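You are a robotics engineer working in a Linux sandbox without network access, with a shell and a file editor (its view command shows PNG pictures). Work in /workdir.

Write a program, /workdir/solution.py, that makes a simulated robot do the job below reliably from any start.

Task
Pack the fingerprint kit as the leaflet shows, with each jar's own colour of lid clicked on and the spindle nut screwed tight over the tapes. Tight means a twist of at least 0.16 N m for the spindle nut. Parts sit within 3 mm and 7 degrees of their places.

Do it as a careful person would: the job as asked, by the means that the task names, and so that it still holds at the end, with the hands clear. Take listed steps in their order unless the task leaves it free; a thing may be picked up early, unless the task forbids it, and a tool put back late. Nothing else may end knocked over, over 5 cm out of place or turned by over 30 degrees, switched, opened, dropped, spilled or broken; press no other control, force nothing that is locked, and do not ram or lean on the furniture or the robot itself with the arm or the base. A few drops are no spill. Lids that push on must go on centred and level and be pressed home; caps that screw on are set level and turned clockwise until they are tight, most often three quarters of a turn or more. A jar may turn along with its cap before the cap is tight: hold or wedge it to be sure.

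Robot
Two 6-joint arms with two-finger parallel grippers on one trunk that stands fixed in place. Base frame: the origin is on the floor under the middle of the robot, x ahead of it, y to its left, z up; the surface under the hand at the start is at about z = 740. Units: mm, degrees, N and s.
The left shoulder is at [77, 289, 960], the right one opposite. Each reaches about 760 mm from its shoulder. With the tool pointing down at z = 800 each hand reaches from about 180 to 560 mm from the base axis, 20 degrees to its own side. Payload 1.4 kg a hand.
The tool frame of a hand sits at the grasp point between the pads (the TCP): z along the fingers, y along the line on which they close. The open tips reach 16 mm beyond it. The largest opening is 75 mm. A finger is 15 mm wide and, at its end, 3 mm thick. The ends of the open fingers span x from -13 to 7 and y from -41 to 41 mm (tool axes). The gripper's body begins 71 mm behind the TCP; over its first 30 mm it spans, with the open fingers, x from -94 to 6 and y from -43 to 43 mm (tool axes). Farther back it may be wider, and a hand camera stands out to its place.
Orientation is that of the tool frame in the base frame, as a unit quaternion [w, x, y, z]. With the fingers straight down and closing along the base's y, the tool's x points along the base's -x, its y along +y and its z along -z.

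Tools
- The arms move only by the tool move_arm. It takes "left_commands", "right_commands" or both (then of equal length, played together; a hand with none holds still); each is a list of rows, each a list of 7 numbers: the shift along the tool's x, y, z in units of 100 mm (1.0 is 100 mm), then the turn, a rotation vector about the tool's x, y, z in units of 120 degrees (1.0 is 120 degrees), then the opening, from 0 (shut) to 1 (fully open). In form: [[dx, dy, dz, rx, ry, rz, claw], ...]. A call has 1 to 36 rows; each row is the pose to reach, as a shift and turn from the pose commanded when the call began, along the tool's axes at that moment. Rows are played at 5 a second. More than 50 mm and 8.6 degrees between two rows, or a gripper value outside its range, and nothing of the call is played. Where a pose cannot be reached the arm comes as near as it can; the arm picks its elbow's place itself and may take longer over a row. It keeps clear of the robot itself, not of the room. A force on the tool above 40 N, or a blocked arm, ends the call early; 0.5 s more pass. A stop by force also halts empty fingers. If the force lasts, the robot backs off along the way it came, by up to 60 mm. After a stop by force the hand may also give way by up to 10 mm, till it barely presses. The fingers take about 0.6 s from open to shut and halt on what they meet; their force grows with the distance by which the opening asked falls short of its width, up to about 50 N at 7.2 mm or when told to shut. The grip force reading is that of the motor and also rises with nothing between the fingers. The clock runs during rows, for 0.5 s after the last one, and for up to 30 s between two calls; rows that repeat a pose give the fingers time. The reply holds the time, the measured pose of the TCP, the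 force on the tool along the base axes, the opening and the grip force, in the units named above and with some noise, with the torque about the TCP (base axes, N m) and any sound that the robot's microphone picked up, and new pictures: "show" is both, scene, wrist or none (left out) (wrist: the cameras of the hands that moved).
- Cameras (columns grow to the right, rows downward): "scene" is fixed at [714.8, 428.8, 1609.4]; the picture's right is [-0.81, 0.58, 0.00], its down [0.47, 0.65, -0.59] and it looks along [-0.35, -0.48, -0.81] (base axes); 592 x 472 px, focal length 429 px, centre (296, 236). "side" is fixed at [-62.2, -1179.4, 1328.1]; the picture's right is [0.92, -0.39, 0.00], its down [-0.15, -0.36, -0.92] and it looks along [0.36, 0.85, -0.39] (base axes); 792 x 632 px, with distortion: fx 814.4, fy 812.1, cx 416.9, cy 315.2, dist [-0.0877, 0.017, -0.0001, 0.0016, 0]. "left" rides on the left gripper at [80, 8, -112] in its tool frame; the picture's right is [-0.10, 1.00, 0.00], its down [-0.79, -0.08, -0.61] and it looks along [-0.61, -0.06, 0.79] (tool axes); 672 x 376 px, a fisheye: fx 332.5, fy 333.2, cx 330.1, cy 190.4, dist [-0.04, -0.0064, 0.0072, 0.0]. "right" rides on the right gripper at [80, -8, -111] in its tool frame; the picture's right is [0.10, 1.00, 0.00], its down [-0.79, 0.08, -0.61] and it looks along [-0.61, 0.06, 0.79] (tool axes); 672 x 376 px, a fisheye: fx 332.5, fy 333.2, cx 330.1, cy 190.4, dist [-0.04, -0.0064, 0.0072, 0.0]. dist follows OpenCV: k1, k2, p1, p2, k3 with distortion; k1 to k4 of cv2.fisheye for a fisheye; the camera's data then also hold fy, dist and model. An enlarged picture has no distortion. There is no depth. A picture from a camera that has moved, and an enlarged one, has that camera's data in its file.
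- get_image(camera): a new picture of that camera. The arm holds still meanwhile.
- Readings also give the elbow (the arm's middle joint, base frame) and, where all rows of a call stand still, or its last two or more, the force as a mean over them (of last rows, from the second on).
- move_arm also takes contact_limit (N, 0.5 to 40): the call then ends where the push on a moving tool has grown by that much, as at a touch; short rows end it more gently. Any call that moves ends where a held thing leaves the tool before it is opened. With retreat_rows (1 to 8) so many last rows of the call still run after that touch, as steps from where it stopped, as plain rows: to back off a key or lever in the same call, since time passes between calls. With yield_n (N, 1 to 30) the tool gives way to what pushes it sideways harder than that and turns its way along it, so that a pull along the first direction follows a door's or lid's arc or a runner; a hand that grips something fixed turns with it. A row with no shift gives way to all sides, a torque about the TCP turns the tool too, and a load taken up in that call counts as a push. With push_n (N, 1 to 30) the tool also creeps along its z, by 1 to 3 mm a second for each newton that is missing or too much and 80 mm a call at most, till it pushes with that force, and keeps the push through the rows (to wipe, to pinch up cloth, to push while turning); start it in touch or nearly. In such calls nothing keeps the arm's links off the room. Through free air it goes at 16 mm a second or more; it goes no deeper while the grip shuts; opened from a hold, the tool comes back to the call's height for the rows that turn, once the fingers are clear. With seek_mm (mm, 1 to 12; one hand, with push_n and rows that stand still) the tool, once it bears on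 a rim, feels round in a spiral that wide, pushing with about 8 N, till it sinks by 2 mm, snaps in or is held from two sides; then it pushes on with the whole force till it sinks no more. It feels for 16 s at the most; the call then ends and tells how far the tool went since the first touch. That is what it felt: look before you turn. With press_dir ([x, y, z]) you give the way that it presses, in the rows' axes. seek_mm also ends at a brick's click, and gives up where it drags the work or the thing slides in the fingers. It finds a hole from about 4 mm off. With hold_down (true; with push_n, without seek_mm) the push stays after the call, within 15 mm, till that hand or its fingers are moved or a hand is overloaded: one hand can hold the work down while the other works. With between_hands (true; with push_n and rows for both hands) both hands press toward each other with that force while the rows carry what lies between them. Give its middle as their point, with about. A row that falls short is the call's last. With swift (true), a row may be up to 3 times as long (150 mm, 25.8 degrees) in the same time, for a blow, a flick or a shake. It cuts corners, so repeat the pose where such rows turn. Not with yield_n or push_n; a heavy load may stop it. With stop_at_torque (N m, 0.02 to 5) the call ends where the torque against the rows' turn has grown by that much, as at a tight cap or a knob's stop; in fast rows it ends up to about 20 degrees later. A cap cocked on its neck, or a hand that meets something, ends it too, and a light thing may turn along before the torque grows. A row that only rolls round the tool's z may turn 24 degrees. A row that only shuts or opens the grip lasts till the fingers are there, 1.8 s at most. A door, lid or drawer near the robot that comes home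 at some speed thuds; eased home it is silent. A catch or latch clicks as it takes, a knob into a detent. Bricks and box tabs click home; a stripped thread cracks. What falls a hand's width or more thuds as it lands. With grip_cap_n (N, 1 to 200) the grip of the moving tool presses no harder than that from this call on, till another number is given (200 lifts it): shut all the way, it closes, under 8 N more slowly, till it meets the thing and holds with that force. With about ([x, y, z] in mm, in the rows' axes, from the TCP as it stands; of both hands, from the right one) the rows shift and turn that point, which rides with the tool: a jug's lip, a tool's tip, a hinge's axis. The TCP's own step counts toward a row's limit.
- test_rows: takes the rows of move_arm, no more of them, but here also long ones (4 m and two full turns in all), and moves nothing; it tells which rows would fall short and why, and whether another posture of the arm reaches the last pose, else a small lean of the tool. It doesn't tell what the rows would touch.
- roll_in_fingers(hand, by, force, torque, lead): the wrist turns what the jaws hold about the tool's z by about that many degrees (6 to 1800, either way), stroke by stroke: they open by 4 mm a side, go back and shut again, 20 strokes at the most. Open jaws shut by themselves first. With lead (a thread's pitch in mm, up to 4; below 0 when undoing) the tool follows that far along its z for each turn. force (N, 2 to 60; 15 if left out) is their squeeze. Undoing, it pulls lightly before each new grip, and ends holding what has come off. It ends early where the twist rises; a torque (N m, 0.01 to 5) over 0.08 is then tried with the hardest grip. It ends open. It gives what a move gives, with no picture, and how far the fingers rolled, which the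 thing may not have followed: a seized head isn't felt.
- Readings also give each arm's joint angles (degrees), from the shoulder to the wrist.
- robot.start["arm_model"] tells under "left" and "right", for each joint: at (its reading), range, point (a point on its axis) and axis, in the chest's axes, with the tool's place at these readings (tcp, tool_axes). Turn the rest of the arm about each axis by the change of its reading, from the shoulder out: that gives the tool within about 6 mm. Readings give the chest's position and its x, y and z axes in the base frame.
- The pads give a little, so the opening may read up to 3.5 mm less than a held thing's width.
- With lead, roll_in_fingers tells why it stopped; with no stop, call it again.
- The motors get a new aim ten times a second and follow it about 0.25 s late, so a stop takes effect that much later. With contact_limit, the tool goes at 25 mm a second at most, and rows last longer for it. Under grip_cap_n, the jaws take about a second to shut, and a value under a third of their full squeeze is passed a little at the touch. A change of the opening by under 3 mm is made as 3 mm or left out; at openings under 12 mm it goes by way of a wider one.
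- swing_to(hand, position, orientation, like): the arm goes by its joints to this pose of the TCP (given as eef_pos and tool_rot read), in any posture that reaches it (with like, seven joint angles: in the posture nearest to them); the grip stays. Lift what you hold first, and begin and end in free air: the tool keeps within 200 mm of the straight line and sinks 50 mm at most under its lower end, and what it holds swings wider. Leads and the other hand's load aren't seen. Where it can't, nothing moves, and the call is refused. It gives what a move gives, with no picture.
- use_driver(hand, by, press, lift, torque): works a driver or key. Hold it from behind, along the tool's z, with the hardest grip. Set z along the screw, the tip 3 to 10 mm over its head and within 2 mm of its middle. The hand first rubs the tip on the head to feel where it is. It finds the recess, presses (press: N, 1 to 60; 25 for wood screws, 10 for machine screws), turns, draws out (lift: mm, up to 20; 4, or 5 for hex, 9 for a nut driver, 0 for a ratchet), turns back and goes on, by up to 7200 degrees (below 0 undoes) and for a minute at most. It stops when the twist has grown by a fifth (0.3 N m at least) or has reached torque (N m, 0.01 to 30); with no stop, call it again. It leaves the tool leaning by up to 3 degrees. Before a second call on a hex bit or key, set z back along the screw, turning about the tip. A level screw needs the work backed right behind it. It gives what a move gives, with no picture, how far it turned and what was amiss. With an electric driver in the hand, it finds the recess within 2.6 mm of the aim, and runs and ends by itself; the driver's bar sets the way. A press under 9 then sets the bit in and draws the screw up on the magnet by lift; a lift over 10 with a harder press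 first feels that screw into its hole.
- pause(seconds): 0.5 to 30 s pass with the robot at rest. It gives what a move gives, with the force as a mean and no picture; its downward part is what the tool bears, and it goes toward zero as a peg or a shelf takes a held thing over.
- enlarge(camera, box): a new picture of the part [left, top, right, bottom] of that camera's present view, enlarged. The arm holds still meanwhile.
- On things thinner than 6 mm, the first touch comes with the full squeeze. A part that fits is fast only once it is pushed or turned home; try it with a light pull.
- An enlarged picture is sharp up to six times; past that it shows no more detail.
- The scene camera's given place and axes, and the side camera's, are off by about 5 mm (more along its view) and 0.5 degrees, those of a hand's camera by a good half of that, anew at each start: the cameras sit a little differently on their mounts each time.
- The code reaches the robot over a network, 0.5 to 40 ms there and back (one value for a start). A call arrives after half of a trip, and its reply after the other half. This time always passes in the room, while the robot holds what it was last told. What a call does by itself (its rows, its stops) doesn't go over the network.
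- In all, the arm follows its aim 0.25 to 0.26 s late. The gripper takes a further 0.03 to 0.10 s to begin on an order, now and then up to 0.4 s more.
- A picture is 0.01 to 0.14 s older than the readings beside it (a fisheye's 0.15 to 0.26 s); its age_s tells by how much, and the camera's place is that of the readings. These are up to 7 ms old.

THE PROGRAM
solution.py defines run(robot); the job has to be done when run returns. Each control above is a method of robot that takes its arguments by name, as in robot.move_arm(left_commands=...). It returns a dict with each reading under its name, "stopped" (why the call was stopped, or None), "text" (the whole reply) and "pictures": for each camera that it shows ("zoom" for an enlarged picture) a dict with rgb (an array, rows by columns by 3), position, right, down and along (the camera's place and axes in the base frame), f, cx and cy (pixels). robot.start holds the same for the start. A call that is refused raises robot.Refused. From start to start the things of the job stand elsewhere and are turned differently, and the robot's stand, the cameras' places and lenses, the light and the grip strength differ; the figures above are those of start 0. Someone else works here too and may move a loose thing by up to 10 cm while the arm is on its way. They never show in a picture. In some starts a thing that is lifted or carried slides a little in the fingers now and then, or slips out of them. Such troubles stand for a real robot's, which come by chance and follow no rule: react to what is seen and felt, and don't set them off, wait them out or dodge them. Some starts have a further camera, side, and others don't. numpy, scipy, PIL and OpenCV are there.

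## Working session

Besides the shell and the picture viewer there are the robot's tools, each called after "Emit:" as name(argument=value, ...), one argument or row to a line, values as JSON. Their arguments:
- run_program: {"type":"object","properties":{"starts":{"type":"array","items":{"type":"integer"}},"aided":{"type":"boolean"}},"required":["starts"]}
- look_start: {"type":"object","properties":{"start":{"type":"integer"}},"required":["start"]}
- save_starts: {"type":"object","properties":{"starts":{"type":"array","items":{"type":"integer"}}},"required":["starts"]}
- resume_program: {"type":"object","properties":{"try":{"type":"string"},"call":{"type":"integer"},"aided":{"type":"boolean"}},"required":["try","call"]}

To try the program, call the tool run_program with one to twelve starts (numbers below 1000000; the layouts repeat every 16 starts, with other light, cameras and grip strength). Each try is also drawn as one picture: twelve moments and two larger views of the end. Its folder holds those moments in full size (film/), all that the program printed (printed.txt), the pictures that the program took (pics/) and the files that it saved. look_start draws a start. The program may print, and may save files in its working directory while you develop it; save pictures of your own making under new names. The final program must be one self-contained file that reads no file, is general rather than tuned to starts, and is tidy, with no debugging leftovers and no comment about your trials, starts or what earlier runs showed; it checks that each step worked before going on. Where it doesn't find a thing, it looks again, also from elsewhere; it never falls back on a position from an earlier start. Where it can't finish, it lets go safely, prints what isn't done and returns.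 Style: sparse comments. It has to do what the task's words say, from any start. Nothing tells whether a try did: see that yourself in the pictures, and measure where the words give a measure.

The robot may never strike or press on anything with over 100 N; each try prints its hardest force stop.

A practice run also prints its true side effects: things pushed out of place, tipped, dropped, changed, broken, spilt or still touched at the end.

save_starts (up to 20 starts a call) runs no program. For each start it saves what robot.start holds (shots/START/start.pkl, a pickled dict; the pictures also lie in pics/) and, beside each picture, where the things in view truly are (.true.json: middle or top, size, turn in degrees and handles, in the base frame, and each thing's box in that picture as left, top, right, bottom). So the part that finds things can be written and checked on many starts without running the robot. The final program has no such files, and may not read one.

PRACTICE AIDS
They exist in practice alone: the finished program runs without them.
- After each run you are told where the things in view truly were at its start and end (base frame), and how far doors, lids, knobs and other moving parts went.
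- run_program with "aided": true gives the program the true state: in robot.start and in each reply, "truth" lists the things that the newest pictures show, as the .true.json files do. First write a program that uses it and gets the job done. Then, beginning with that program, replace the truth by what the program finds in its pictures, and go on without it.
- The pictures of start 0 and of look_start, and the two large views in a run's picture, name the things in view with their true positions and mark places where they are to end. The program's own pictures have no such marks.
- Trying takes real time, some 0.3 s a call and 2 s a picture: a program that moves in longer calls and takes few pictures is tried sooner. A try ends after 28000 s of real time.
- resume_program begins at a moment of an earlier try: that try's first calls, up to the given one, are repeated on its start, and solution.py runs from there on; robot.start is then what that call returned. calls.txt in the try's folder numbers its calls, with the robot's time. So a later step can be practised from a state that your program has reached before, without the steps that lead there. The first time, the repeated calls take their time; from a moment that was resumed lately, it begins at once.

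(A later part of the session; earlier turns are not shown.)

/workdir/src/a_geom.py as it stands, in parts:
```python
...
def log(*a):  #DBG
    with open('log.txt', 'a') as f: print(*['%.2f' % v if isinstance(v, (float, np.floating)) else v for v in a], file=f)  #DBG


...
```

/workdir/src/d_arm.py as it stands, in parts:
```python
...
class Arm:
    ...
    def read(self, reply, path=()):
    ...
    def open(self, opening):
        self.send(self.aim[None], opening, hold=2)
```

```bash
cd /workdir && ls runs/055_start189 | grep -v "^d[0-9]\|^h[0-9]"; ls runs/055_start189/film; ls runs/055_start189/pics | head -5; sed -n 505,545p runs/055_start189/log.txt | cut -c1-200
```

```text
calls.txt
film
film.png
fits.pkl
log.txt
pics
printed.txt
s001.jpg
s002.jpg
s003.jpg
s004.jpg
s005.jpg
s006.jpg
s007.jpg
s008.jpg
s009.jpg
s010.jpg
s011.jpg
s012.jpg
s013.jpg
s014.jpg
s015.jpg
s016.jpg
s017.jpg
s018.jpg
s019.jpg
s020.jpg
s021.jpg
s022.jpg
s023.jpg
s024.jpg
s025.jpg
s026.jpg
s027.jpg
s028.jpg
s029.jpg
s030.jpg
s031.jpg
s032.jpg
s033.jpg
s034.jpg
s035.jpg
s036.jpg
s037.jpg
s038.jpg
s039.jpg
s040.jpg
s041.jpg
s042.jpg
s043.jpg
s044.jpg
s045.jpg
s046.jpg
s047.jpg
s048.jpg
s049.jpg
s050.jpg
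s051.jpg
s052.jpg
s053.jpg
s054.jpg
s055.jpg
s056.jpg
s057.jpg
s058.jpg
s059.jpg
s060.jpg
s061.jpg
s062.jpg
s063.jpg
s064.jpg
s065.jpg
s066.jpg
s067.jpg
s068.jpg
s069.jpg
s070.jpg
s071.jpg
s072.jpg
s073.jpg
s074.jpg
s075.jpg
s076.jpg
s077.jpg
s078.jpg
s079.jpg
s080.jpg
s081.jpg
s082.jpg
s083.jpg
s084.jpg
s085.jpg
s086.jpg
s087.jpg
s088.jpg
s089.jpg
s090.jpg
s091.jpg
s092.jpg
s093.jpg
s094.jpg
s095.jpg
s096.jpg
s097.jpg
s098.jpg
s099.jpg
s100.jpg
s101.jpg
s102.jpg
s103.jpg
s104.jpg
s105.jpg
s106.jpg
s107.jpg
s108.jpg
s109.jpg
s110.jpg
s111.jpg
s112.jpg
s113.jpg
s114.jpg
s115.jpg
s116.jpg
s117.jpg
s118.jpg
s119.jpg
s120.jpg
s121.jpg
s122.jpg
s123.jpg
s124.jpg
s125.jpg
s126.jpg
s127.jpg
s128.jpg
s129.jpg
s130.jpg
s131.jpg
s132.jpg
s133.jpg
s134.jpg
s135.jpg
s136.jpg
s137.jpg
s138.jpg
s139.jpg
s140.jpg
s141.jpg
s142.jpg
s143.jpg
s144.jpg
s145.jpg
s146.jpg
s147.jpg
s148.jpg
s149.jpg
s150.jpg
s151.jpg
s152.jpg
s153.jpg
s154.jpg
s155.jpg
s156.jpg
s157.jpg
s158.jpg
s159.jpg
s160.jpg
s161.jpg
s162.jpg
s163.jpg
s164.jpg
s165.jpg
s166.jpg
s167.jpg
s168.jpg
s169.jpg
s170.jpg
s171.jpg
s172.jpg
s173.jpg
s174.jpg
s175.jpg
s176.jpg
s177.jpg
s178.jpg
s179.jpg
s180.jpg
s181.jpg
s182.jpg
s183.jpg
s184.jpg
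s185.jpg
s186.jpg
s187.jpg
s188.jpg
s189.jpg
s190.jpg
s191.jpg
s192.jpg
s193.jpg
s194.jpg
s195.jpg
s196.jpg
s197.jpg
s198.jpg
s199.jpg
s200.jpg
s201.jpg
s202.jpg
s203.jpg
s204.jpg
s205.jpg
s206.jpg
s207.jpg
s208.jpg
s209.jpg
s210.jpg
s211.jpg
s212.jpg
s213.jpg
s214.jpg
s215.jpg
s216.jpg
s217.jpg
s218.jpg
s219.jpg
s220.jpg
s221.jpg
s222.jpg
s223.jpg
s224.jpg
s225.jpg
s226.jpg
s227.jpg
s228.jpg
s229.jpg
s230.jpg
s231.jpg
s232.jpg
s233.jpg
s234.jpg
s235.jpg
s236.jpg
s237.jpg
s238.jpg
s239.jpg
s240.jpg
s241.jpg
s242.jpg
s243.jpg
s244.jpg
s245.jpg
s246.jpg
s247.jpg
s248.jpg
s249.jpg
s250.jpg
s251.jpg
s252.jpg
s253.jpg
s254.jpg
s255.jpg
s256.jpg
s257.jpg
s258.jpg
s259.jpg
s260.jpg
s261.jpg
s262.jpg
s263.jpg
s264.jpg
s265.jpg
s266.jpg
s267.jpg
s268.jpg
s269.jpg
s270.jpg
s271.jpg
s272.jpg
s273.jpg
s274.jpg
s275.jpg
s276.jpg
s277.jpg
s278.jpg
s279.jpg
s280.jpg
s281.jpg
s282.jpg
s283.jpg
s284.jpg
s285.jpg
s286.jpg
s287.jpg
s288.jpg
s289.jpg
s290.jpg
s291.jpg
s292.jpg
s293.jpg
s294.jpg
s295.jpg
s296.jpg
s297.jpg
s298.jpg
s299.jpg
s300.jpg
s301.jpg
s302.jpg
s303.jpg
s304.jpg
s305.jpg
s306.jpg
s307.jpg
s308.jpg
s309.jpg
s310.jpg
s311.jpg
s312.jpg
s313.jpg
s314.jpg
s315.jpg
s316.jpg
s317.jpg
s318.jpg
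s319.jpg
s320.jpg
s321.jpg
s322.jpg
s323.jpg
s324.jpg
s325.jpg
s326.jpg
s327.jpg
s328.jpg
s329.jpg
s330.jpg
s331.jpg
s332.jpg
s333.jpg
s334.jpg
s335.jpg
s336.jpg
s337.jpg
s338.jpg
s339.jpg
s340.jpg
s341.jpg
s342.jpg
s343.jpg
s344.jpg
s345.jpg
s346.jpg
s347.jpg
s348.jpg
s349.jpg
s350.jpg
s351.jpg
s352.jpg
s353.jpg
s354.jpg
s355.jpg
s356.jpg
s357.jpg
s358.jpg
s359.jpg
s360.jpg
s361.jpg
s362.jpg
s363.jpg
s364.jpg
s365.jpg
solution.py
00_0s.png
01_63s.png
02_127s.png
03_181s.png
04_290s.png
05_453s.png
06_687s.png
07_895s.png
08_1101s.png
09_1254s.png
10_1474s.png
11_1623s.png
000_left.json
000_left.png
000_right.json
000_right.png
000_scene.json
      side caddy ok share 0.97 n 309 of 319 sur 0.33 [ 0.    0.   -0.01  0.    0.    0.  ]
      side black jar NO share 0.44 n 7 of 16 sur 0.56 [ 0.01  0.02 -0.   -0.    0.    0.02]
      side white jar ok share 0.85 n 84 of 99 sur 0.68 [-0.01 -0.   -0.01  0.01 -0.    0.04]
      side inner brush ok share 0.88 n 106 of 121 sur 0.25 [ 0.01 -0.01 -0.01 -0.   -0.    0.  ]
      scene black lid ok share 0.97 n 30 of 31 sur 2.09 [-0.3  -0.14 -0.13  0.02  0.01 -0.01]
      side black lid ok share 0.82 n 32 of 39 sur 1.23 [ 0.02 -0.03  0.02  0.08 -0.14 -0.03]
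   shot 72 t 297.50
   shot 73 t 297.50
  watched [-1.67  0.99 22.23] 0.37
    lower [-0.74  0.25  0.01] dq [ 0.38  2.58 -0.34 -2.4   0.    0.  ] err [ 0.03  0.26 -0.12 -0.38 -0.07  0.03]
    REPLY {'stopped': 'stopped in row 7 (left hand): the force on the tool passed its limit at 41 N (the readings are from after the stop); the commanded pose is now the measured one', 'stops so far':
  crept 7 13.01 [-1.75  1.91  0.61] force 4.20
    REPLY {'stops so far': '1, the hardest at 41 N'} ['stops so far: 1, the hardest at 41 N']
  press 14 [-1.53 -2.44 -2.86] 0.50 [ 4.8 -1.5  9.3] [0.25 0.9  0.03]
    REPLY {'stops so far': '1, the hardest at 41 N'} ['stops so far: 1, the hardest at 41 N']
  press 22 [-1.63 -5.41 -6.05] 0.70 [10.2 -3.6 20.9] [0.67 2.66 0.08]
    REPLY {'stops so far': '1, the hardest at 41 N'} ['stops so far: 1, the hardest at 41 N']
  press 29 [ -1.87  -9.27 -11.41] 1.35 [14.9 -6.  21.8] [0.72 2.65 0.15]
    REPLY {'stopped': 'stopped in row 5 (left hand): the force on the tool passed its limit at 44 N (the readings are from after the stop); the commanded pose is now the measured one', 'stops so far':
  press 35 [-0.74 -4.17  0.52] 1.54 [-2.7 -0.1 19.9] [0.73 2.83 0.06]
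    REPLY {'stops so far': '2, the hardest at 44 N'} ['stops so far: 2, the hardest at 44 N']
      left caddy NO share 0.95 n 41 of 55 sur 5.90 [-1.57 -1.97 -4.39 -0.63  0.14  0.17]
      left white jar ok share 0.93 n 40 of 48 sur 7.36 [ 2.3   0.31 -3.    0.38 -0.24  0.38]
      left inner brush ok share 0.89 n 125 of 140 sur 3.62 [ 0.55  0.58 -0.33 -0.03 -0.15 -0.05]
      scene caddy ok share 0.95 n 231 of 243 sur 0.33 [-0.01  0.   -0.    0.    0.    0.  ]
      scene white jar ok share 0.87 n 100 of 115 sur 0.52 [ 0.   -0.   -0.01  0.01 -0.01  0.01]
      scene inner brush ok share 0.83 n 100 of 121 sur 0.38 [ 0.    0.    0.01 -0.   -0.   -0.  ]
      side caddy ok share 0.95 n 297 of 311 sur 0.30 [ 0.01  0.   -0.01  0.    0.    0.  ]
      side white jar ok share 0.86 n 98 of 114 sur 0.38 [ 0.    0.   -0.    0.01 -0.01  0.02]
      side inner brush ok share 0.89 n 119 of 134 sur 0.17 [ 0.01 -0.   -0.01  0.   -0.    0.  ]
      left black lid NO share 0.47 n 16 of 34 sur 3.39 [ 0.18  0.1  -0.44  0.17 -0.73 -0.01]
      scene black lid ok share 0.81 n 25 of 31 sur 1.22 [ 0.01 -0.06 -0.16 -0.07  0.19  0.02]
      side black lid ok share 0.75 n 30 of 40 sur 0.95 [ 0.09  0.02 -0.05  0.06 -0.2  -0.01]
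    DOUBT black lid left+scene+side share [0.47 0.81 0.75] [0.82 0.81 0.78] merit 36.66 53.92 [-0.09 -0.05 -0.02 -0.25  0.69  0.01]
   shot 74 t 310.60
   shot 75 t 310.60
   shot 76 t 310.60
    REPLY {'stops so far': '2, the hardest at 44 N'} ['stops so far: 2, the hardest at 44 N']
    REPLY {'stops so far': '2, the hardest at 44 N'} ['stops so far: 2, the hardest at 44 N']
===== white lid 77.34
direct 12.31
```

```bash
cd /workdir && cat src/g_plan.py; cat src/b_shapes.py
```

```text
from f_survey import *
#MAIN


# ---------------------------------------------------------------- planning

PITCHES = np.r_[-30:30:5, 30:61:1.25]
SPARE = 12
Plan = namedtuple('Plan', 'cost arm grip grasp site')


def grasps(grip):
    """Tool poses in a part's frame, by pitch and heading."""
    headings = np.arange(0, 360, 12.0) if grip.heading is None else grip.heading + np.array([0.0, 180])
    turns = tool_pose(np.zeros(3), headings, PITCHES[:, None]) @ pose(-PAD)
    tips = moved(turns, np.insert(FINGER[:2], 1, 0, axis=1))
    return raised(turns, grip.tips - (tips[..., 2] - tips[..., 3]).min(-1))


def hover_height(part, grip):
    return 2 * part.middle[2] - grip.tips + 30


def heading_of(T):
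    return np.degrees(np.arctan2(-T[0, 1], T[1, 1]))


def arc(side, start, end):
    """Tool poses that swing about the shoulder and keep what is held upright."""
    ends, leans = [], []
    for T in (start, end):
        x, y, _ = T[:3, 3] - shoulder(side)
        swing = np.degrees(np.arctan2(y, x))
        ends.append([swing, np.hypot(x, y), T[2, 3], swing + wrap(heading_of(T) - swing)])
        leans.append(spin(Z, -heading_of(T)) @ pose(turn=T[:3, :3]))
    share = np.linspace(0, 1, 16)
    swing, radius, height, heading = np.linspace(*ends, len(share)).T
    position = shoulder(side) * [1, 1, 0] + np.c_[radius * np.cos(np.radians(swing)), radius * np.sin(np.radians(swing)), height]
    return pose(position) @ spin(Z, heading) @ leans[0] @ from_twist(np.outer(share, to_twist(inverse(leans[0]) @ leans[1])))


class Planner(Surveyor):
    venture = None  # the arm that travelled last, and its goal

    def obstacles(self, arm, *left_out):
        other = next(other for other in self.arms if other is not arm)
        hand = moved(forward(other.side, PARKED), hand_spheres(other.side, OPEN))
        low, high = hand[:, :3].min(0) - 20, hand[:, :3].max(0) + 20
        groups = [(pose(), FURNITURE.solids), (pose(), Shape().solid((low + high) / 2, (high - low) / 2).solids)]
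        return groups + [(thing.pose, thing.shape.solids) for thing in self.things(*left_out)]

    def gaps(self, arm, poses, spheres, obstacles):
        """How far the spheres that ride on the tool, and those of the limbs, are from the obstacles."""
        spheres = np.concatenate([moved(poses, spheres), limb_spheres(arm.side, backward(arm.side, poses))], -2)
        return obstacles.distance(spheres[..., :3], 80) - spheres[..., 3], norm(spheres[..., :3] - poses[..., None, :3, 3], axis=-1)

    def rate(self, arm, poses, opening, lift, groups, margin=0):
        """The cost of lowering the hand to each of these poses; infinite where it can't be done."""
        flat = poses.reshape(-1, 4, 4)
        q, above, cost = arm.solve(flat), arm.solve(raised(flat, lift)), np.full(len(flat), np.inf)
        leeway = np.minimum(arm.leeway(q) - 0.5, arm.leeway(above))
        usable, heights = leeway > 0, np.r_[np.linspace(0, lift, 4), lift + 25, lift + 50]
        q, elbow, stack = q[usable], np.minimum(q, above)[usable, 2], raised(flat[usable][:, None], heights)
        if usable.any():
            gaps, far = self.gaps(arm, stack, hand_spheres(arm.side, opening), Solids(groups))
            room = (gaps / (1.5 + 0.05 * far)).min(1)
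            strain = (np.maximum(60 - elbow, 0) / 14) ** 2 + (np.maximum(11 - slack(q), 0) / 3) ** 2 + ((q[:, 4] - 90) / 25) ** 2
            strain += (q[:, 5] / 120) ** 2 + (lean_of(flat[usable] @ DOWN) / 30) ** 2 + 10 * np.maximum(margin - leeway[usable], 0)
            for T in arm.snags:
                strain += 8 * np.exp(-((to_twist(inverse(T) @ flat[usable]) / np.repeat([120, 25], 3)) ** 2).sum(1))
            cost[usable] = np.where(room.min(1) > -0.15, strain + 3 * np.maximum(2.5 - room.min(1), 0) ** 2 + np.maximum(2.5 - room, 0).mean(1) * 10, np.inf)
        return cost.reshape(poses.shape[:-2])

    def rate_grasps(self, part, T, lift, second_grip=4):
        """For each arm and grip, the costs of taking or leaving the part at this pose, by pitch and heading."""
        costs = {}
        for arm in self.arms:
            for grip in part.kind.grips:
                palm = moved(grasps(grip), HAND)
                fits = (Solids([(pose(), part.shape.solids)]).distance(palm[..., :3]) - palm[..., 3]).min(-1) > 3
                in_view = arm.picture.holds(arm.picture.project(apply(inverse(grasps(grip) @ arm.eye), -10 * Z[None])[..., 0, :]))
                height = max(lift, hover_height(part, grip))
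                cost = self.rate(arm, T @ grasps(grip), grip.width + SPARE, height, self.obstacles(arm, part), margin=2.5)
                costs[arm, grip] = np.where(fits, cost + second_grip * part.kind.grips.index(grip) + 3 * ~in_view, np.inf)
        return costs

    def plan(self, part):
        """The best way to take a part to its seat, or else to a free site from which it can be taken there."""
        def join(first, second, extra=0, site=None):
            totals = {key: first[key] + second[key].min(1, keepdims=True) + extra for key in first}
            arm, grip = key = min(totals, key=lambda key: totals[key].min())
            return Plan(totals[key].min(), arm, grip, grasps(grip).reshape(-1, 4, 4)[totals[key].argmin()], site)

        source = self.rate_grasps(part, part.pose, 0)
        seat = self.rate_grasps(part, self.seat(part), part.kind.entry + 25, 20 if part.kind is NUTS else 6)
        best = join(source, seat)
        log('direct', best.cost)  #DBG
        if best.cost > 20 and not part.is_slim:
            for site in self.free_sites(part):
                relay = self.rate_grasps(part, site, 0)
                best = min(best, join(source, relay, join(relay, seat).cost + 8, site), key=lambda plan: plan.cost)
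        if not np.isfinite(best.cost):
            raise Failure('no grip reaches it')
        log('plan', part.name, best.cost, best.arm.name, best.grip, 'pitch', np.degrees(np.arcsin(-best.grasp[2, 0])), 'heading', heading_of(part.pose @ best.grasp), 'site', None if best.site is None else best.site[:2, 3], 'q', best.arm.solve(part.pose @ best.grasp))  #DBG
        return best

    def plan_strokes(self, nut):
        """The grasp from which the hand turns the nut farthest with ease, and that angle."""
        options = []
        for (arm, grip), costs in self.rate_grasps(nut, nut.pose, 0).items():
            for count in range(1, 17):
                costs = np.maximum(costs, np.roll(costs, 1, axis=1))
                grasp = grasps(grip).reshape(-1, 4, 4)[costs.argmin()]
                options.append((Plan(costs.min() + 200 / count, arm, grip, grasp, None), 12.0 * count))
        plan, sweep = min(options, key=lambda option: option[0].cost)
        log('strokes', plan.cost, plan.arm.name, 'pitch', np.degrees(np.arcsin(-plan.grasp[2, 0])), 'heading', heading_of(nut.pose @ plan.grasp), sweep)  #DBG
        if not np.isfinite(plan.cost):
            raise Failure('no grip can turn it')
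        return plan, sweep

    def free_sites(self, part):
        solids = Solids([(pose(), FURNITURE.solids[1:])] + [(thing.pose, thing.shape.solids) for thing in self.things(part)])
        room = solids.distance(self.tabletop + 20 * Z, 100)
        reach = np.max([norm(self.tabletop[:, :2] - shoulder(side)[:2], axis=1) for side in (1, -1)], 0)
        merit, sites = np.where(room > 50, room - np.maximum(reach, 450) / 3, -np.inf), []
        while len(sites) < 8 and np.isfinite(merit).any():
            sites.append(self.tabletop[merit.argmax()])
            merit[norm(self.tabletop - sites[-1], axis=1) < 70] = -np.inf
        return pose(np.reshape(sites, (-1, 3)))

    def travel(self, arm, goal, opening=None):
        """Takes the tool up, across and down to a pose, clear of everything."""
        arm.sync()
        start, load, self.venture = arm.pose, arm.load, (arm, goal)
        spheres = hand_spheres(arm.side, max(arm.width, opening or 0))
        if load:
            spheres = np.vstack([spheres, moved(load.local(self.belief.mean), load.shape.spheres)])
        obstacles, options = Solids(self.obstacles(arm, load)), []
        lowest, tilts = min(start[2, 3], goal[2, 3]), [0] if load and load.kind is JARS else [0, 20]
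        cramped = lambda T: T[0, 3] < 230 and T[2, 3] < 880
        detours = [0, 100] if cramped(start) or cramped(goal) else [0]
        for detour, tilt, height, radius in grid(detours, tilts, np.arange(lowest, 1120, 25), (800, 540, 440, 360, 280)):
            tops = []
            for T in (start, goal):
                out = (T[:3, 3] - shoulder(arm.side)) * [1, 1, 0]
                shift = max(height - T[2, 3], 0) * Z - unit(out) * max(norm(out) - radius, 0) + detour * cramped(T) * X
                tops.append(pose(shift) @ T @ spin(-Y, tilt))
            legs = [arc(arm.side, a, b) for a, b in zip([start, *tops], [*tops, goal])]
            paths = [arm.solve(leg[1:]) for leg in legs]
            leeway = arm.leeway(np.vstack(paths)).min() - min(0, arm.leeway(arm.q)) + 1
            if leeway > 0:
                gaps = self.gaps(arm, np.array(legs), spheres, obstacles)[0]
                wanted = np.minimum(20, np.array([gaps[0, 0], np.full(gaps.shape[-1], 99), gaps[2, -1]])[:, None] - 2)
                least = np.minimum(wanted, 0.3 * wanted) - 1
                room = min(((gaps - least) / (wanted - least)).min(), leeway)
                speeds = np.clip(gaps.min((1, 2)) / 30, 0.45, 0.8 if load else 1)
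                steps = [(path, speed) for path, speed, leg in zip(paths, speeds, legs) if norm(leg[0] - leg[-1]) > 0.01]
                options += [(min(room, 1) - height / 1500, steps)] * int(room >= 0)
                if room >= 0: options[-1] += (detour, tilt, height, radius, room, speeds)  #DBG
                if room >= 1:
                    break
        if not options:
            self.dump(arm.name, goal, opening)  #DBG
            raise Failure('the way there is blocked')
        paths, speeds = zip(*max(options, key=lambda option: option[0])[1])
        log('  travel', arm.name, goal[:3, 3], 'via', *max(options, key=lambda option: option[0])[2:])  #DBG
        if arm.follow(*paths, speeds=speeds, opening=opening, hold=2):
            raise Failure('the arm was stopped on its way')

    def park(self, arm):
        if self.leaflet.known and arm.pose[2, 3] < 925:
            self.travel(arm, arm.locate(self.belief.mean, PARKED))
        super().park(arm)
from a_geom import *
#MAIN


# ---------------------------------------------------------------- shapes

class Shape:
    """Edges for fitting to pictures, and upright boxes and cylinders for occlusion and collision."""

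    def __init__(self):
        self.edges = np.zeros((0, 3, 3))  # point, tangent, direction towards the darker side (or zero)
        self.rods = np.zeros((0, 11))     # point on the axis, axis, free side (or zero), radius, taper
        self.solids = np.zeros((0, 7))    # centre, half sizes, round or not
        self.cores = np.zeros((0, 7))

    def line(self, a, b, spacing=4, dark=(0, 0, 0)):
        points = between(a, b, int(norm(np.subtract(b, a)) / spacing) + 1)
        rows = np.stack(np.broadcast_arrays(points, unit(np.subtract(b, a, dtype=float)), dark), 1)
        self.edges = np.vstack([self.edges, rows])
        return self

    def ring(self, radius, z, at=(0, 0), dark=False):
        out = circle(int(12 + 1.4 * radius))
        rows = np.stack([radius * out + [*at, z], np.cross(Z, out), -out * dark], 1)
        self.edges = np.vstack([self.edges, rows])
        return self

    def rod(self, a, b, r0, r1, free=(0, 0, 0), count=0):
        length = norm(np.subtract(b, a))
        ends = [[*end, *np.subtract(b, a) / length, *free, radius, (r1 - r0) / length] for end, radius in ((a, r0), (b, r1))]
        self.rods = np.vstack([self.rods, between(*ends, count or int(length / 3) + 1)])
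        return self

    def rim(self, radius, z, bevel):
        out = circle(int(12 + 1.4 * radius))
        rows = np.c_[(radius - bevel) * out + (z - bevel) * Z, np.cross(Z, out), unit(out + Z), 0 * out[:, :2] + [bevel, 0]]
        self.rods = np.vstack([self.rods, rows])
        return self

    def solid(self, centre, half, is_round=False, core=None):
        self.solids = np.vstack([self.solids, [*centre, *half, is_round]])
        if core is not None:
            self.cores = np.vstack([self.cores, [*centre, *np.subtract(core, 0.3), is_round]])
        return self

    def lathe(self, profile, rings, at=(0, 0)):
        for (r0, z0), (r1, z1) in zip(profile, profile[1:]):
            if z1 - z0 > 3:
                self.rod((*at, z0), (*at, z1), r0, r1)
            if z1 > z0:
                wide, slim, half = max(r0, r1), min(r0, r1), (z1 - z0) / 2
                self.solid((*at, z0 + half), (wide, wide, half), True, (slim, slim, half + 0.25))
        for radius, z in rings:
            self.ring(radius, z, at)
        return self

    def box(self, low, high, bevel=0.0, spacing=4):
        low, high = np.add(low, bevel), np.subtract(high, bevel)
        corners = grid(*zip(low, high))
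        for i, j in grid(range(8), range(8)).astype(int):
            if i < j and (corners[i] != corners[j]).sum() == 1:
                step = 2 * unit(corners[j] - corners[i])
                if bevel:
                    free = unit(np.sign((corners[i] + corners[j] - low - high).round(3)))
                    self.rod(corners[i] + step / 2, corners[j] - step / 2, bevel, bevel, free, 20)
                else:
                    self.line(corners[i] + step, corners[j] - step, spacing)
        half = (high - low) / 2
        return self.solid(low + half, half + bevel, core=half + 0.7 * bevel)

    @property
    def spheres(self):
        return np.vstack([np.pad(self.edges[::3, 0], ((0, 0), (0, 1))), self.rods[::3, [0, 1, 2, 9]]])

    def outline(self, eye):
        centre, axis, free, radius, taper = np.hsplit(self.rods, [3, 6, 9, 10])
        along = ((eye - centre) * axis).sum(1, keepdims=True)
        across = eye - centre - along * axis
        cosine = (radius + taper * along) / np.maximum(norm(across, axis=1, keepdims=True), 1e-6)
        rows, ridge = [self.edges], (free[:, 2] > 0) & (radius[:, 0] < 1.5) & ((across * free)[:, :2].sum(1) > 0)
        for sign in (1, -1):
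            out = cosine * unit(across) + sign * np.sqrt(np.maximum(1 - cosine ** 2, 0)) * np.cross(axis, unit(across))
            exists = (abs(cosine[:, 0]) < 1) & (((out - 0.7 * free) * free).sum(1) >= 0)
            rows.append(np.stack([centre + radius * out, axis + taper * out, 0 * out], 1)[exists])
            ridge &= ~exists
        rows = np.vstack(rows + [np.stack([centre + radius * Z, axis, 0 * free], 1)[ridge]])
        return rows[~Solids([(pose(), self.cores)]).hide(eye, rows[:, 0])]


class Solids:
    def __init__(self, groups):
        groups = [(T, rows) for T, rows in groups if len(rows)]
        self.frames = np.vstack([np.zeros((0, 4, 4))] + [T @ pose(rows[:, :3]) for T, rows in groups])
        rows = np.vstack([np.zeros((0, 7))] + [rows for _, rows in groups])
        self.half, self.is_round = rows[:, 3:6], rows[:, 6] > 0

    def hide(self, eye, points, margin=0.0):
        """Which points lie behind or inside a solid."""
        frames = inverse(self.frames)
        start = apply(frames, np.atleast_2d(eye))
        way = apply(frames, points) - start + 1e-9
        half = (self.half + [margin, margin, 0])[:, None]
        t0, t1 = (-half - start) / way, (half - start) / way
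        near, far = np.minimum(t0, t1).max(-1), np.maximum(t0, t1).min(-1)
        a, b = (way[..., :2] ** 2).sum(-1), (way * start)[..., :2].sum(-1)
        root = np.sqrt(np.maximum(b * b - a * ((start[..., :2] ** 2).sum(-1) - half[..., 0] ** 2), 0))
        near = np.where(self.is_round[:, None], np.maximum(near, (-b - root) / a), near)
        far = np.where(self.is_round[:, None], np.minimum(far, (-b + root) / a), far)
        return ((near < far) & (near < 1) & (far > 0)).any(0)

    def distance(self, points, limit=60.0):
        flat = points.reshape(-1, 3)
        best = np.full(len(flat), float(limit))
        for T, half, is_round in zip(self.frames, self.half, self.is_round):
            near = np.flatnonzero((abs(flat - T[:3, 3]) < abs(T[:3, :3]) @ half + limit).all(1))
            local = abs((flat[near] - T[:3, 3]) @ T[:3, :3])
            if is_round:
                local[:, 0], local[:, 1] = np.hypot(local[:, 0], local[:, 1]), -1e3
            gap = local - half
            best[near] = np.minimum(best[near], norm(np.maximum(gap, 0), axis=1) + np.minimum(gap.max(1), 0))
        return best.reshape(points.shape[:-1])


def caddy_shape():
    shape = Shape().box((-170, -80, TABLE - DECK), (170, 80, 0), spacing=7)
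    shape.edges = shape.edges[shape.edges[:, 0, 2] > TABLE - DECK + 1]
    for x, radius in ((-140, 6.75), (-98, 6.75), (-56, 6.75), (-5, 12.75), (53, 19.75)):
        shape.ring(radius, 0, (x, 42), dark=True)
    shape.ring(27, 0, (-125, -40), dark=True).ring(27, 0, (-60, -40)).ring(27, 0, (5, -40))
    shape.ring(22.8, 0, (-60, -40), dark=True)
    for x, sign in grid((66, 104, 142), (1, -1)):
        shape.line((x + sign * 8.75, -67, 0), (x + sign * 8.75, -13, 0), dark=-sign * X)
        shape.line((x - 7, sign * 28.75 - 40, 0), (x + 7, sign * 28.75 - 40, 0), dark=-sign * Y)
    return shape.lathe([(12, 0), (12, 47), (9, 50), (3, 50), (3, 61.3), (2.3, 62)], [(12, 47), (9, 50), (2.3, 62)], (125, 40))


def finger_shape(opening):
    outer = [(6.5, 2.5, 13.3), (6.9, 3.6, 5.9), (6.7, 5.2, -3.2), (7.1, 6.8, -13), (7.7, 8.9, -19.5), (7.8, 12.5, -28.4),
             (8.2, 19.7, -46.4)]
    inner = [(-1.8, 0, 15.8), (-4.7, -0.2, 14.8), (-12.3, -0.2, 7), (-17.7, -0.1, 0.9), (-27, 0.4, -9.6), (-41.3, 1.4, -25.7)]
    slices = [(-8, 3, 11, 16), (-15, 4, 4, 11), (-24, 5.5, -6, 4), (-37, 9, -20, -6), (-55, 16, -38, -20), (-94, 23, -71, -38)]
    shape = Shape().solid((-42, 0, -86), (52, 45, 15))
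    for sign in (1, -1):
        for line in (outer, inner) if opening > 30 else (outer,):
            points = np.add(line, opening / 2 * Y) * [1, sign, 1]
                shape.line(a, b, 2.5)
        for back, thick, low, high in slices:
            centre = ((back + 7.5) / 2, sign * (opening + thick) / 2, (low + high) / 2)
            shape.solid(centre, ((7.5 - back) / 2, thick / 2, (high - low) / 2))
    return shape


CADDY = caddy_shape()
JAR = Shape().lathe([(21, 0), (21, 36), (18, 36), (18, 45), (17, 46)], [(21, 1.5), (21, 23), (21, 35.7), (18, 45), (15.9, 46)])
LID = Shape().lathe([(22.4, 0), (22.4, 13), (21, 15)], [(22.4, 0)]).rim(21.9, 15, 1)
CARD = Shape().box((-8, -28, 0), (8, 28, 66), bevel=2.2)
INK = Shape().box((-8, -27.6, 0), (8, 27.6, 66), bevel=2.2)
TAPE = Shape().lathe([(27, 0), (27, 24)], [(27, 0), (27, 24), (14.7, 24), (12.9, 24)])
NUT = Shape().lathe([(18, 0), (18, 16), (16, 18)], [(18, 0)]).rim(17.2, 18, 1.2)
TORCH = Shape().lathe([(11.9, 0), (11.9, 62), (14.4, 68), (14.4, 86)], [(11.9, 1), (14.4, 86), (12, 86)])
LOUPE = Shape().lathe([(19, 0), (19, 26), (16, 29), (16, 44)], [(19, 1.4), (19, 26), (16, 44), (12.9, 44)])
BRUSH = Shape().lathe([(6, 0), (6, 82), (6.5, 82), (6.5, 98), (7, 98), (9.5, 113), (12, 128), (12, 128.2), (8, 134)],
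                      [(6, 1), (6.5, 82), (7, 98), (12, 128), (8, 134)])
WAND = Shape().lathe([(6, 0), (6, 82), (7.9, 82), (7.9, 101), (7, 102)], [(6, 1), (7.9, 82), (7, 102)])
BRUSH_RACK = Shape().box((-80, -25, 0), (80, 25, 26))
CARD_RACK = Shape().box((-75, -40, 0), (75, 40, 20))
LEAFLET = Shape().box((0, -109, 0), (2, 311, 300), spacing=12).box((-0.2, -73, 11), (0, 73, 80), spacing=7)
LEAFLET.solid((60, 101, 150), (58, 200, 150))
FURNITURE = Shape().solid((500, 0, TABLE - 50), (600, 1500, 50)).solid((40, 0, 830), (120, 430, 30))
FURNITURE.solid((0, 0, 1200), (45, 45, 400), True).solid((60, 300, 920), (50, 50, 70), True).solid((60, -300, 920), (50, 50, 70), True)
```

```bash
cd /workdir && cat mm.py; python3 mm.py 055 3 189:71 189:72 189:73 189:74 189:75 189:76
```

```text
import cv2,numpy as np,sys
# mm.py run cols start:shot ... : montage over several starts
run,cols=sys.argv[1],int(sys.argv[2]);ims=[]
for a in sys.argv[3:]:
    r,n=a.split(':');im=cv2.imread('runs/%s_start%s/s%03d.jpg'%(run,r,int(n)))
    if im is None: continue
    if im.shape[1]==1008: im=im[:470,180:830]
    else: im=cv2.resize(im,None,fx=470/im.shape[0],fy=470/im.shape[0],interpolation=cv2.INTER_AREA);im=np.pad(im,((0,0),(0,max(0,650-im.shape[1])),(0,0)))[:470,:650]
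    im=im.copy();cv2.putText(im,a,(5,20),0,0.7,(0,255,255),2);ims.append(im)
while len(ims)%cols: ims.append(0*ims[0])
cv2.imwrite('v/m.png',np.vstack([np.hstack(ims[i:i+cols]) for i in range(0,len(ims),cols)]))
```

View /workdir/v/m.png

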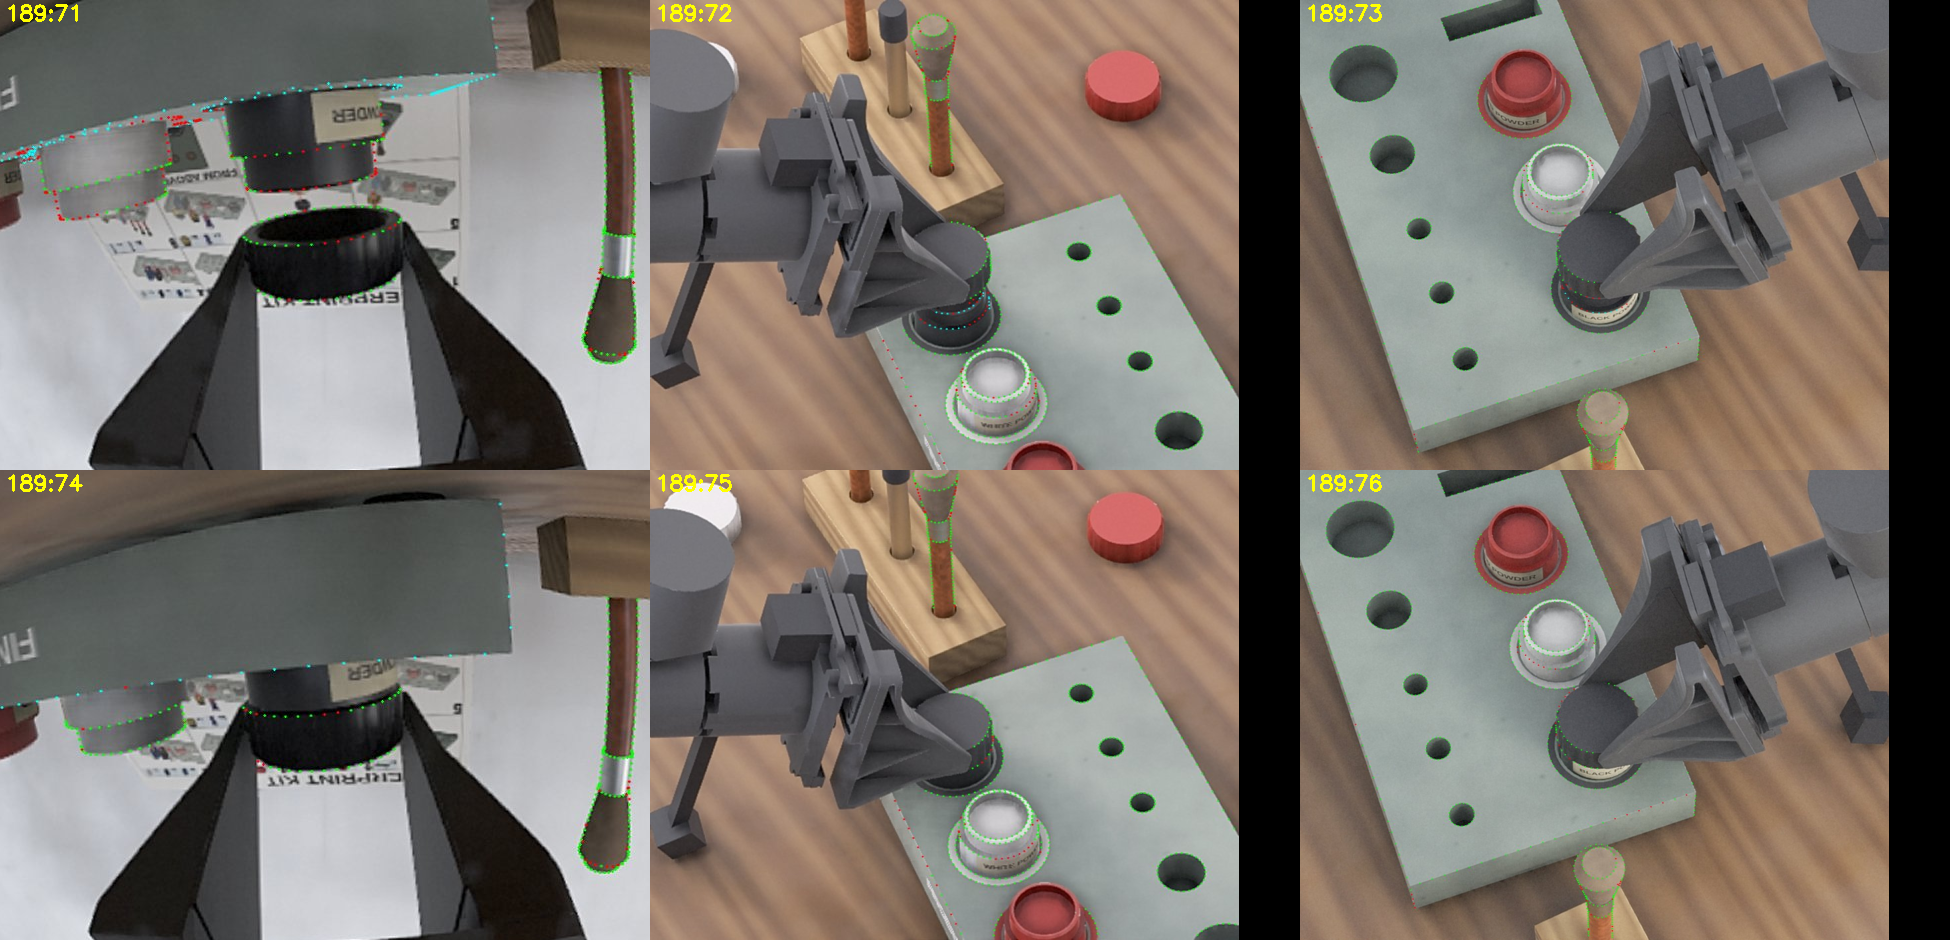

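```bash
cd /workdir && cat > t57.py <<'E'
import glob,re,sys
rows=[]
for f in sorted(glob.glob('runs/0[45]*_start*/log.txt')):
    txt=open(f).read()
    secs=re.split(r'^===== ',txt,flags=re.M)[1:]
    for s in secs:
        name=s.split('\n')[0]
        if 'lid' in name:
            snaps=len(re.findall(r"'heard': '[^']*snap",s))
            pitch=re.findall(r'pitch ([-\d.]+)',s)
            press=re.findall(r'press (\d+) \[([^\]]*)\]',s)
            crept=re.findall(r'crept \d+ [\d.]+ \[([^\]]*)\]',s)
            rows.append((f.split('/')[1],name.rsplit(' ',1)[0],snaps,pitch,s.count('RIM'),[p[0] for p in press],crept[-1:] , s.count('FAILURE')))
print(len(rows))
import collections
print(collections.Counter(r[2] for r in rows))
print(collections.Counter(tuple(r[5]) for r in rows))
for r in rows:
    if r[2]!=1 or r[4] or r[7] or len(r[5])>2: print(r)
import numpy as np
p=np.array([float(r[3][0]) for r in rows if r[3]]);print(np.histogram(p,np.arange(-30,70,10)))
E
python3 t57.py
```

```text
243
Counter({1: 235, 0: 8})
Counter({('14', '22'): 181, ('14',): 50, (): 9, ('14', '22', '29'): 2, ('14', '22', '29', '35'): 1})
('040_start125', 'black lid', 1, ['52.50'], 1, ['14', '22'], [], 0)
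('040_start127', 'black lid', 0, ['-10.00', '-10.00', '-10.00', '-5.00', '-10.00', '-10.00', '-10.00', '-10.00'], 0, [], [], 8)
('041_start128', 'white lid', 1, ['5.00'], 3, ['14', '22'], [], 0)
('041_start130', 'black lid', 1, ['35.00', '38.75'], 1, ['14', '22'], [], 1)
('041_start130', 'white lid', 1, ['15.00', '10.00'], 0, ['14', '22'], [], 1)
('041_start133', 'white lid', 1, ['32.50'], 1, ['14'], [], 0)
('041_start133', 'red lid', 1, ['38.75'], 1, ['14', '22'], [], 0)
('041_start134', 'black lid', 1, ['-10.00', '-30.00', '-25.00'], 1, ['14', '22'], [], 3)
('041_start135', 'black lid', 1, ['-5.00'], 1, ['14'], [], 0)
('041_start135', 'white lid', 1, ['30.00'], 1, ['14', '22'], [], 0)
('043_start139', 'white lid', 1, ['5.00'], 1, ['14'], [], 0)
('043_start143', 'white lid', 1, ['-5.00', '-5.00'], 0, ['14', '22'], [], 1)
('043_start143', 'red lid', 1, ['-5.00'], 1, ['14', '22'], [], 0)
('049_start144', 'red lid', 1, ['20.00'], 1, ['14'], [], 0)
('049_start149', 'red lid', 1, ['38.75'], 2, ['14'], [], 0)
('049_start150', 'black lid', 1, ['-30.00', '-25.00'], 4, ['14', '22'], [], 2)
('049_start150', 'white lid', 1, ['-5.00'], 6, ['14', '22'], [], 0)
('049_start151', 'red lid', 1, ['36.25'], 1, ['14'], [], 0)
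('050_start141', 'white lid', 1, ['10.00'], 3, ['14', '22'], ['-0.4  -1.23  3.77'], 0)
('050_start144', 'black lid', 0, ['-0.00', '-5.00', '-0.00', '5.00'], 65, [], [' 2.36 -1.19 11.77'], 6)
('050_start145', 'white lid', 1, ['20.00'], 1, ['14', '22'], ['-0.18 -0.08  0.04'], 0)
('050_start149', 'black lid', 1, ['51.25'], 1, ['14', '22'], [' 0.11 -0.8  -0.73'], 0)
('050_start149', 'white lid', 1, ['32.50'], 4, ['14', '22'], [' 0.65  0.1  -0.05'], 0)
('050_start150', 'black lid', 1, ['-30.00'], 2, ['14', '22', '29'], ['-2.62  2.03  5.98'], 11)
('050_start150', 'white lid', 0, [], 0, [], [], 3)
('050_start150', 'red lid', 0, [], 0, [], [], 3)
('050_start151', 'white lid', 1, ['30.00'], 1, ['14', '22'], ['-0.44 -1.11 -0.23'], 0)
('050_start151', 'red lid', 1, ['36.25', '25.00'], 0, ['14', '22'], ['0.57 0.5  0.65'], 1)
('051_start152', 'black lid', 1, ['25.00', '30.00'], 0, ['14', '22'], ['-0.9  -0.16 -0.45'], 1)
('051_start153', 'white lid', 1, ['-15.00'], 1, ['14', '22'], ['-0.81 -0.77 -0.63'], 0)
('051_start153', 'red lid', 1, ['45.00'], 1, [], [' 0.16  0.29 -0.24'], 0)
('051_start154', 'red lid', 1, ['-15.00'], 1, ['14', '22'], [' 0.79 -0.98 -0.33'], 0)
('051_start155', 'black lid', 1, ['-10.00'], 1, ['14', '22'], ['-1.68  2.84 -0.79'], 0)
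('051_start156', 'black lid', 1, ['10.00'], 1, ['14'], ['0.5  0.27 2.86'], 0)
('051_start157', 'white lid', 1, ['10.00'], 1, ['14', '22'], ['-0.07 -0.65  4.11'], 0)
('051_start158', 'black lid', 1, ['-15.00'], 1, ['14', '22'], ['-0.35 -0.83  0.08'], 0)
('051_start159', 'white lid', 1, ['-5.00'], 1, ['14', '22'], ['-0.53 -0.04  4.46'], 0)
('052_start161', 'black lid', 1, ['41.25'], 1, ['14', '22'], ['-1.2   0.28 -1.38'], 0)
('052_start162', 'black lid', 1, ['35.00'], 1, ['14', '22'], [' 0.41  0.74 -0.41'], 0)
('052_start165', 'black lid', 1, ['51.25'], 1, ['14', '22'], ['-0.41 -1.01 -1.03'], 0)
('052_start165', 'white lid', 1, ['31.25'], 1, ['14'], ['-0.04 -1.14 -0.15'], 0)
('052_start165', 'red lid', 1, ['38.75'], 1, ['14'], [' 0.42 -0.72  1.04'], 0)
('052_start167', 'red lid', 1, ['36.25'], 1, ['14'], ['-0.76 -0.77  0.09'], 0)
('053_start166', 'black lid', 1, ['-30.00'], 1, ['14', '22'], ['-0.12 -2.76  0.29'], 0)
('053_start166', 'white lid', 1, ['-10.00'], 2, ['14', '22'], ['-0.86  1.06  3.  '], 0)
('053_start170', 'red lid', 1, ['-15.00', '25.00'], 1, ['14', '22'], [' 0.14 -0.06  1.38'], 1)
('053_start176', 'black lid', 1, ['-0.00'], 1, ['14', '22'], ['0.19 0.42 1.08'], 0)
('054_start169', 'black lid', 0, [], 0, [], [], 0)
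('054_start169', 'white lid', 0, [], 0, [], [], 0)
('054_start169', 'red lid', 0, [], 0, [], [], 0)
('055_start177', 'black lid', 1, ['42.50'], 1, ['14'], ['-0.36  0.02 -1.92'], 0)
('055_start178', 'white lid', 1, ['10.00'], 1, ['14'], ['-0.21 -0.18  2.18'], 0)
('055_start178', 'red lid', 1, ['35.00'], 1, ['14'], ['-0.61  1.48 -0.69'], 0)
('055_start179', 'red lid', 1, ['-5.00'], 0, ['14', '22', '29'], ['-0.28 -0.17  1.76'], 0)
('055_start181', 'white lid', 1, ['31.25'], 1, ['14', '22'], ['-0.23 -0.43 -1.4 '], 0)
('055_start181', 'red lid', 1, ['38.75'], 1, ['14', '22'], ['-0.82 -0.9  -0.89'], 0)
('055_start182', 'white lid', 1, ['-10.00'], 1, ['14', '22'], ['-0.07  0.63  1.49'], 0)
('055_start183', 'white lid', 1, ['30.00'], 1, ['14', '22'], ['-1.28 -1.15 -0.28'], 0)
('055_start183', 'red lid', 1, ['36.25'], 1, ['14'], ['-0.61 -1.87 -0.02'], 0)
('055_start186', 'red lid', 1, ['-15.00'], 2, ['14'], [' 0.8  -0.57  0.6 '], 0)
('055_start189', 'black lid', 0, ['51.25'], 2, ['14', '22', '29', '35'], ['-1.75  1.91  0.61'], 0)
('055_start189', 'white lid', 1, ['10.00'], 1, ['14', '22'], ['-0.3   0.79  3.85'], 0)
('055_start189', 'red lid', 1, ['41.25'], 1, ['14'], [' 0.63  1.48 -0.64'], 0)
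(array([ 5, 17, 66, 20, 42, 23, 37, 17, 11]), array([-30, -20, -10,   0,  10,  20,  30,  40,  50,  60]))
```

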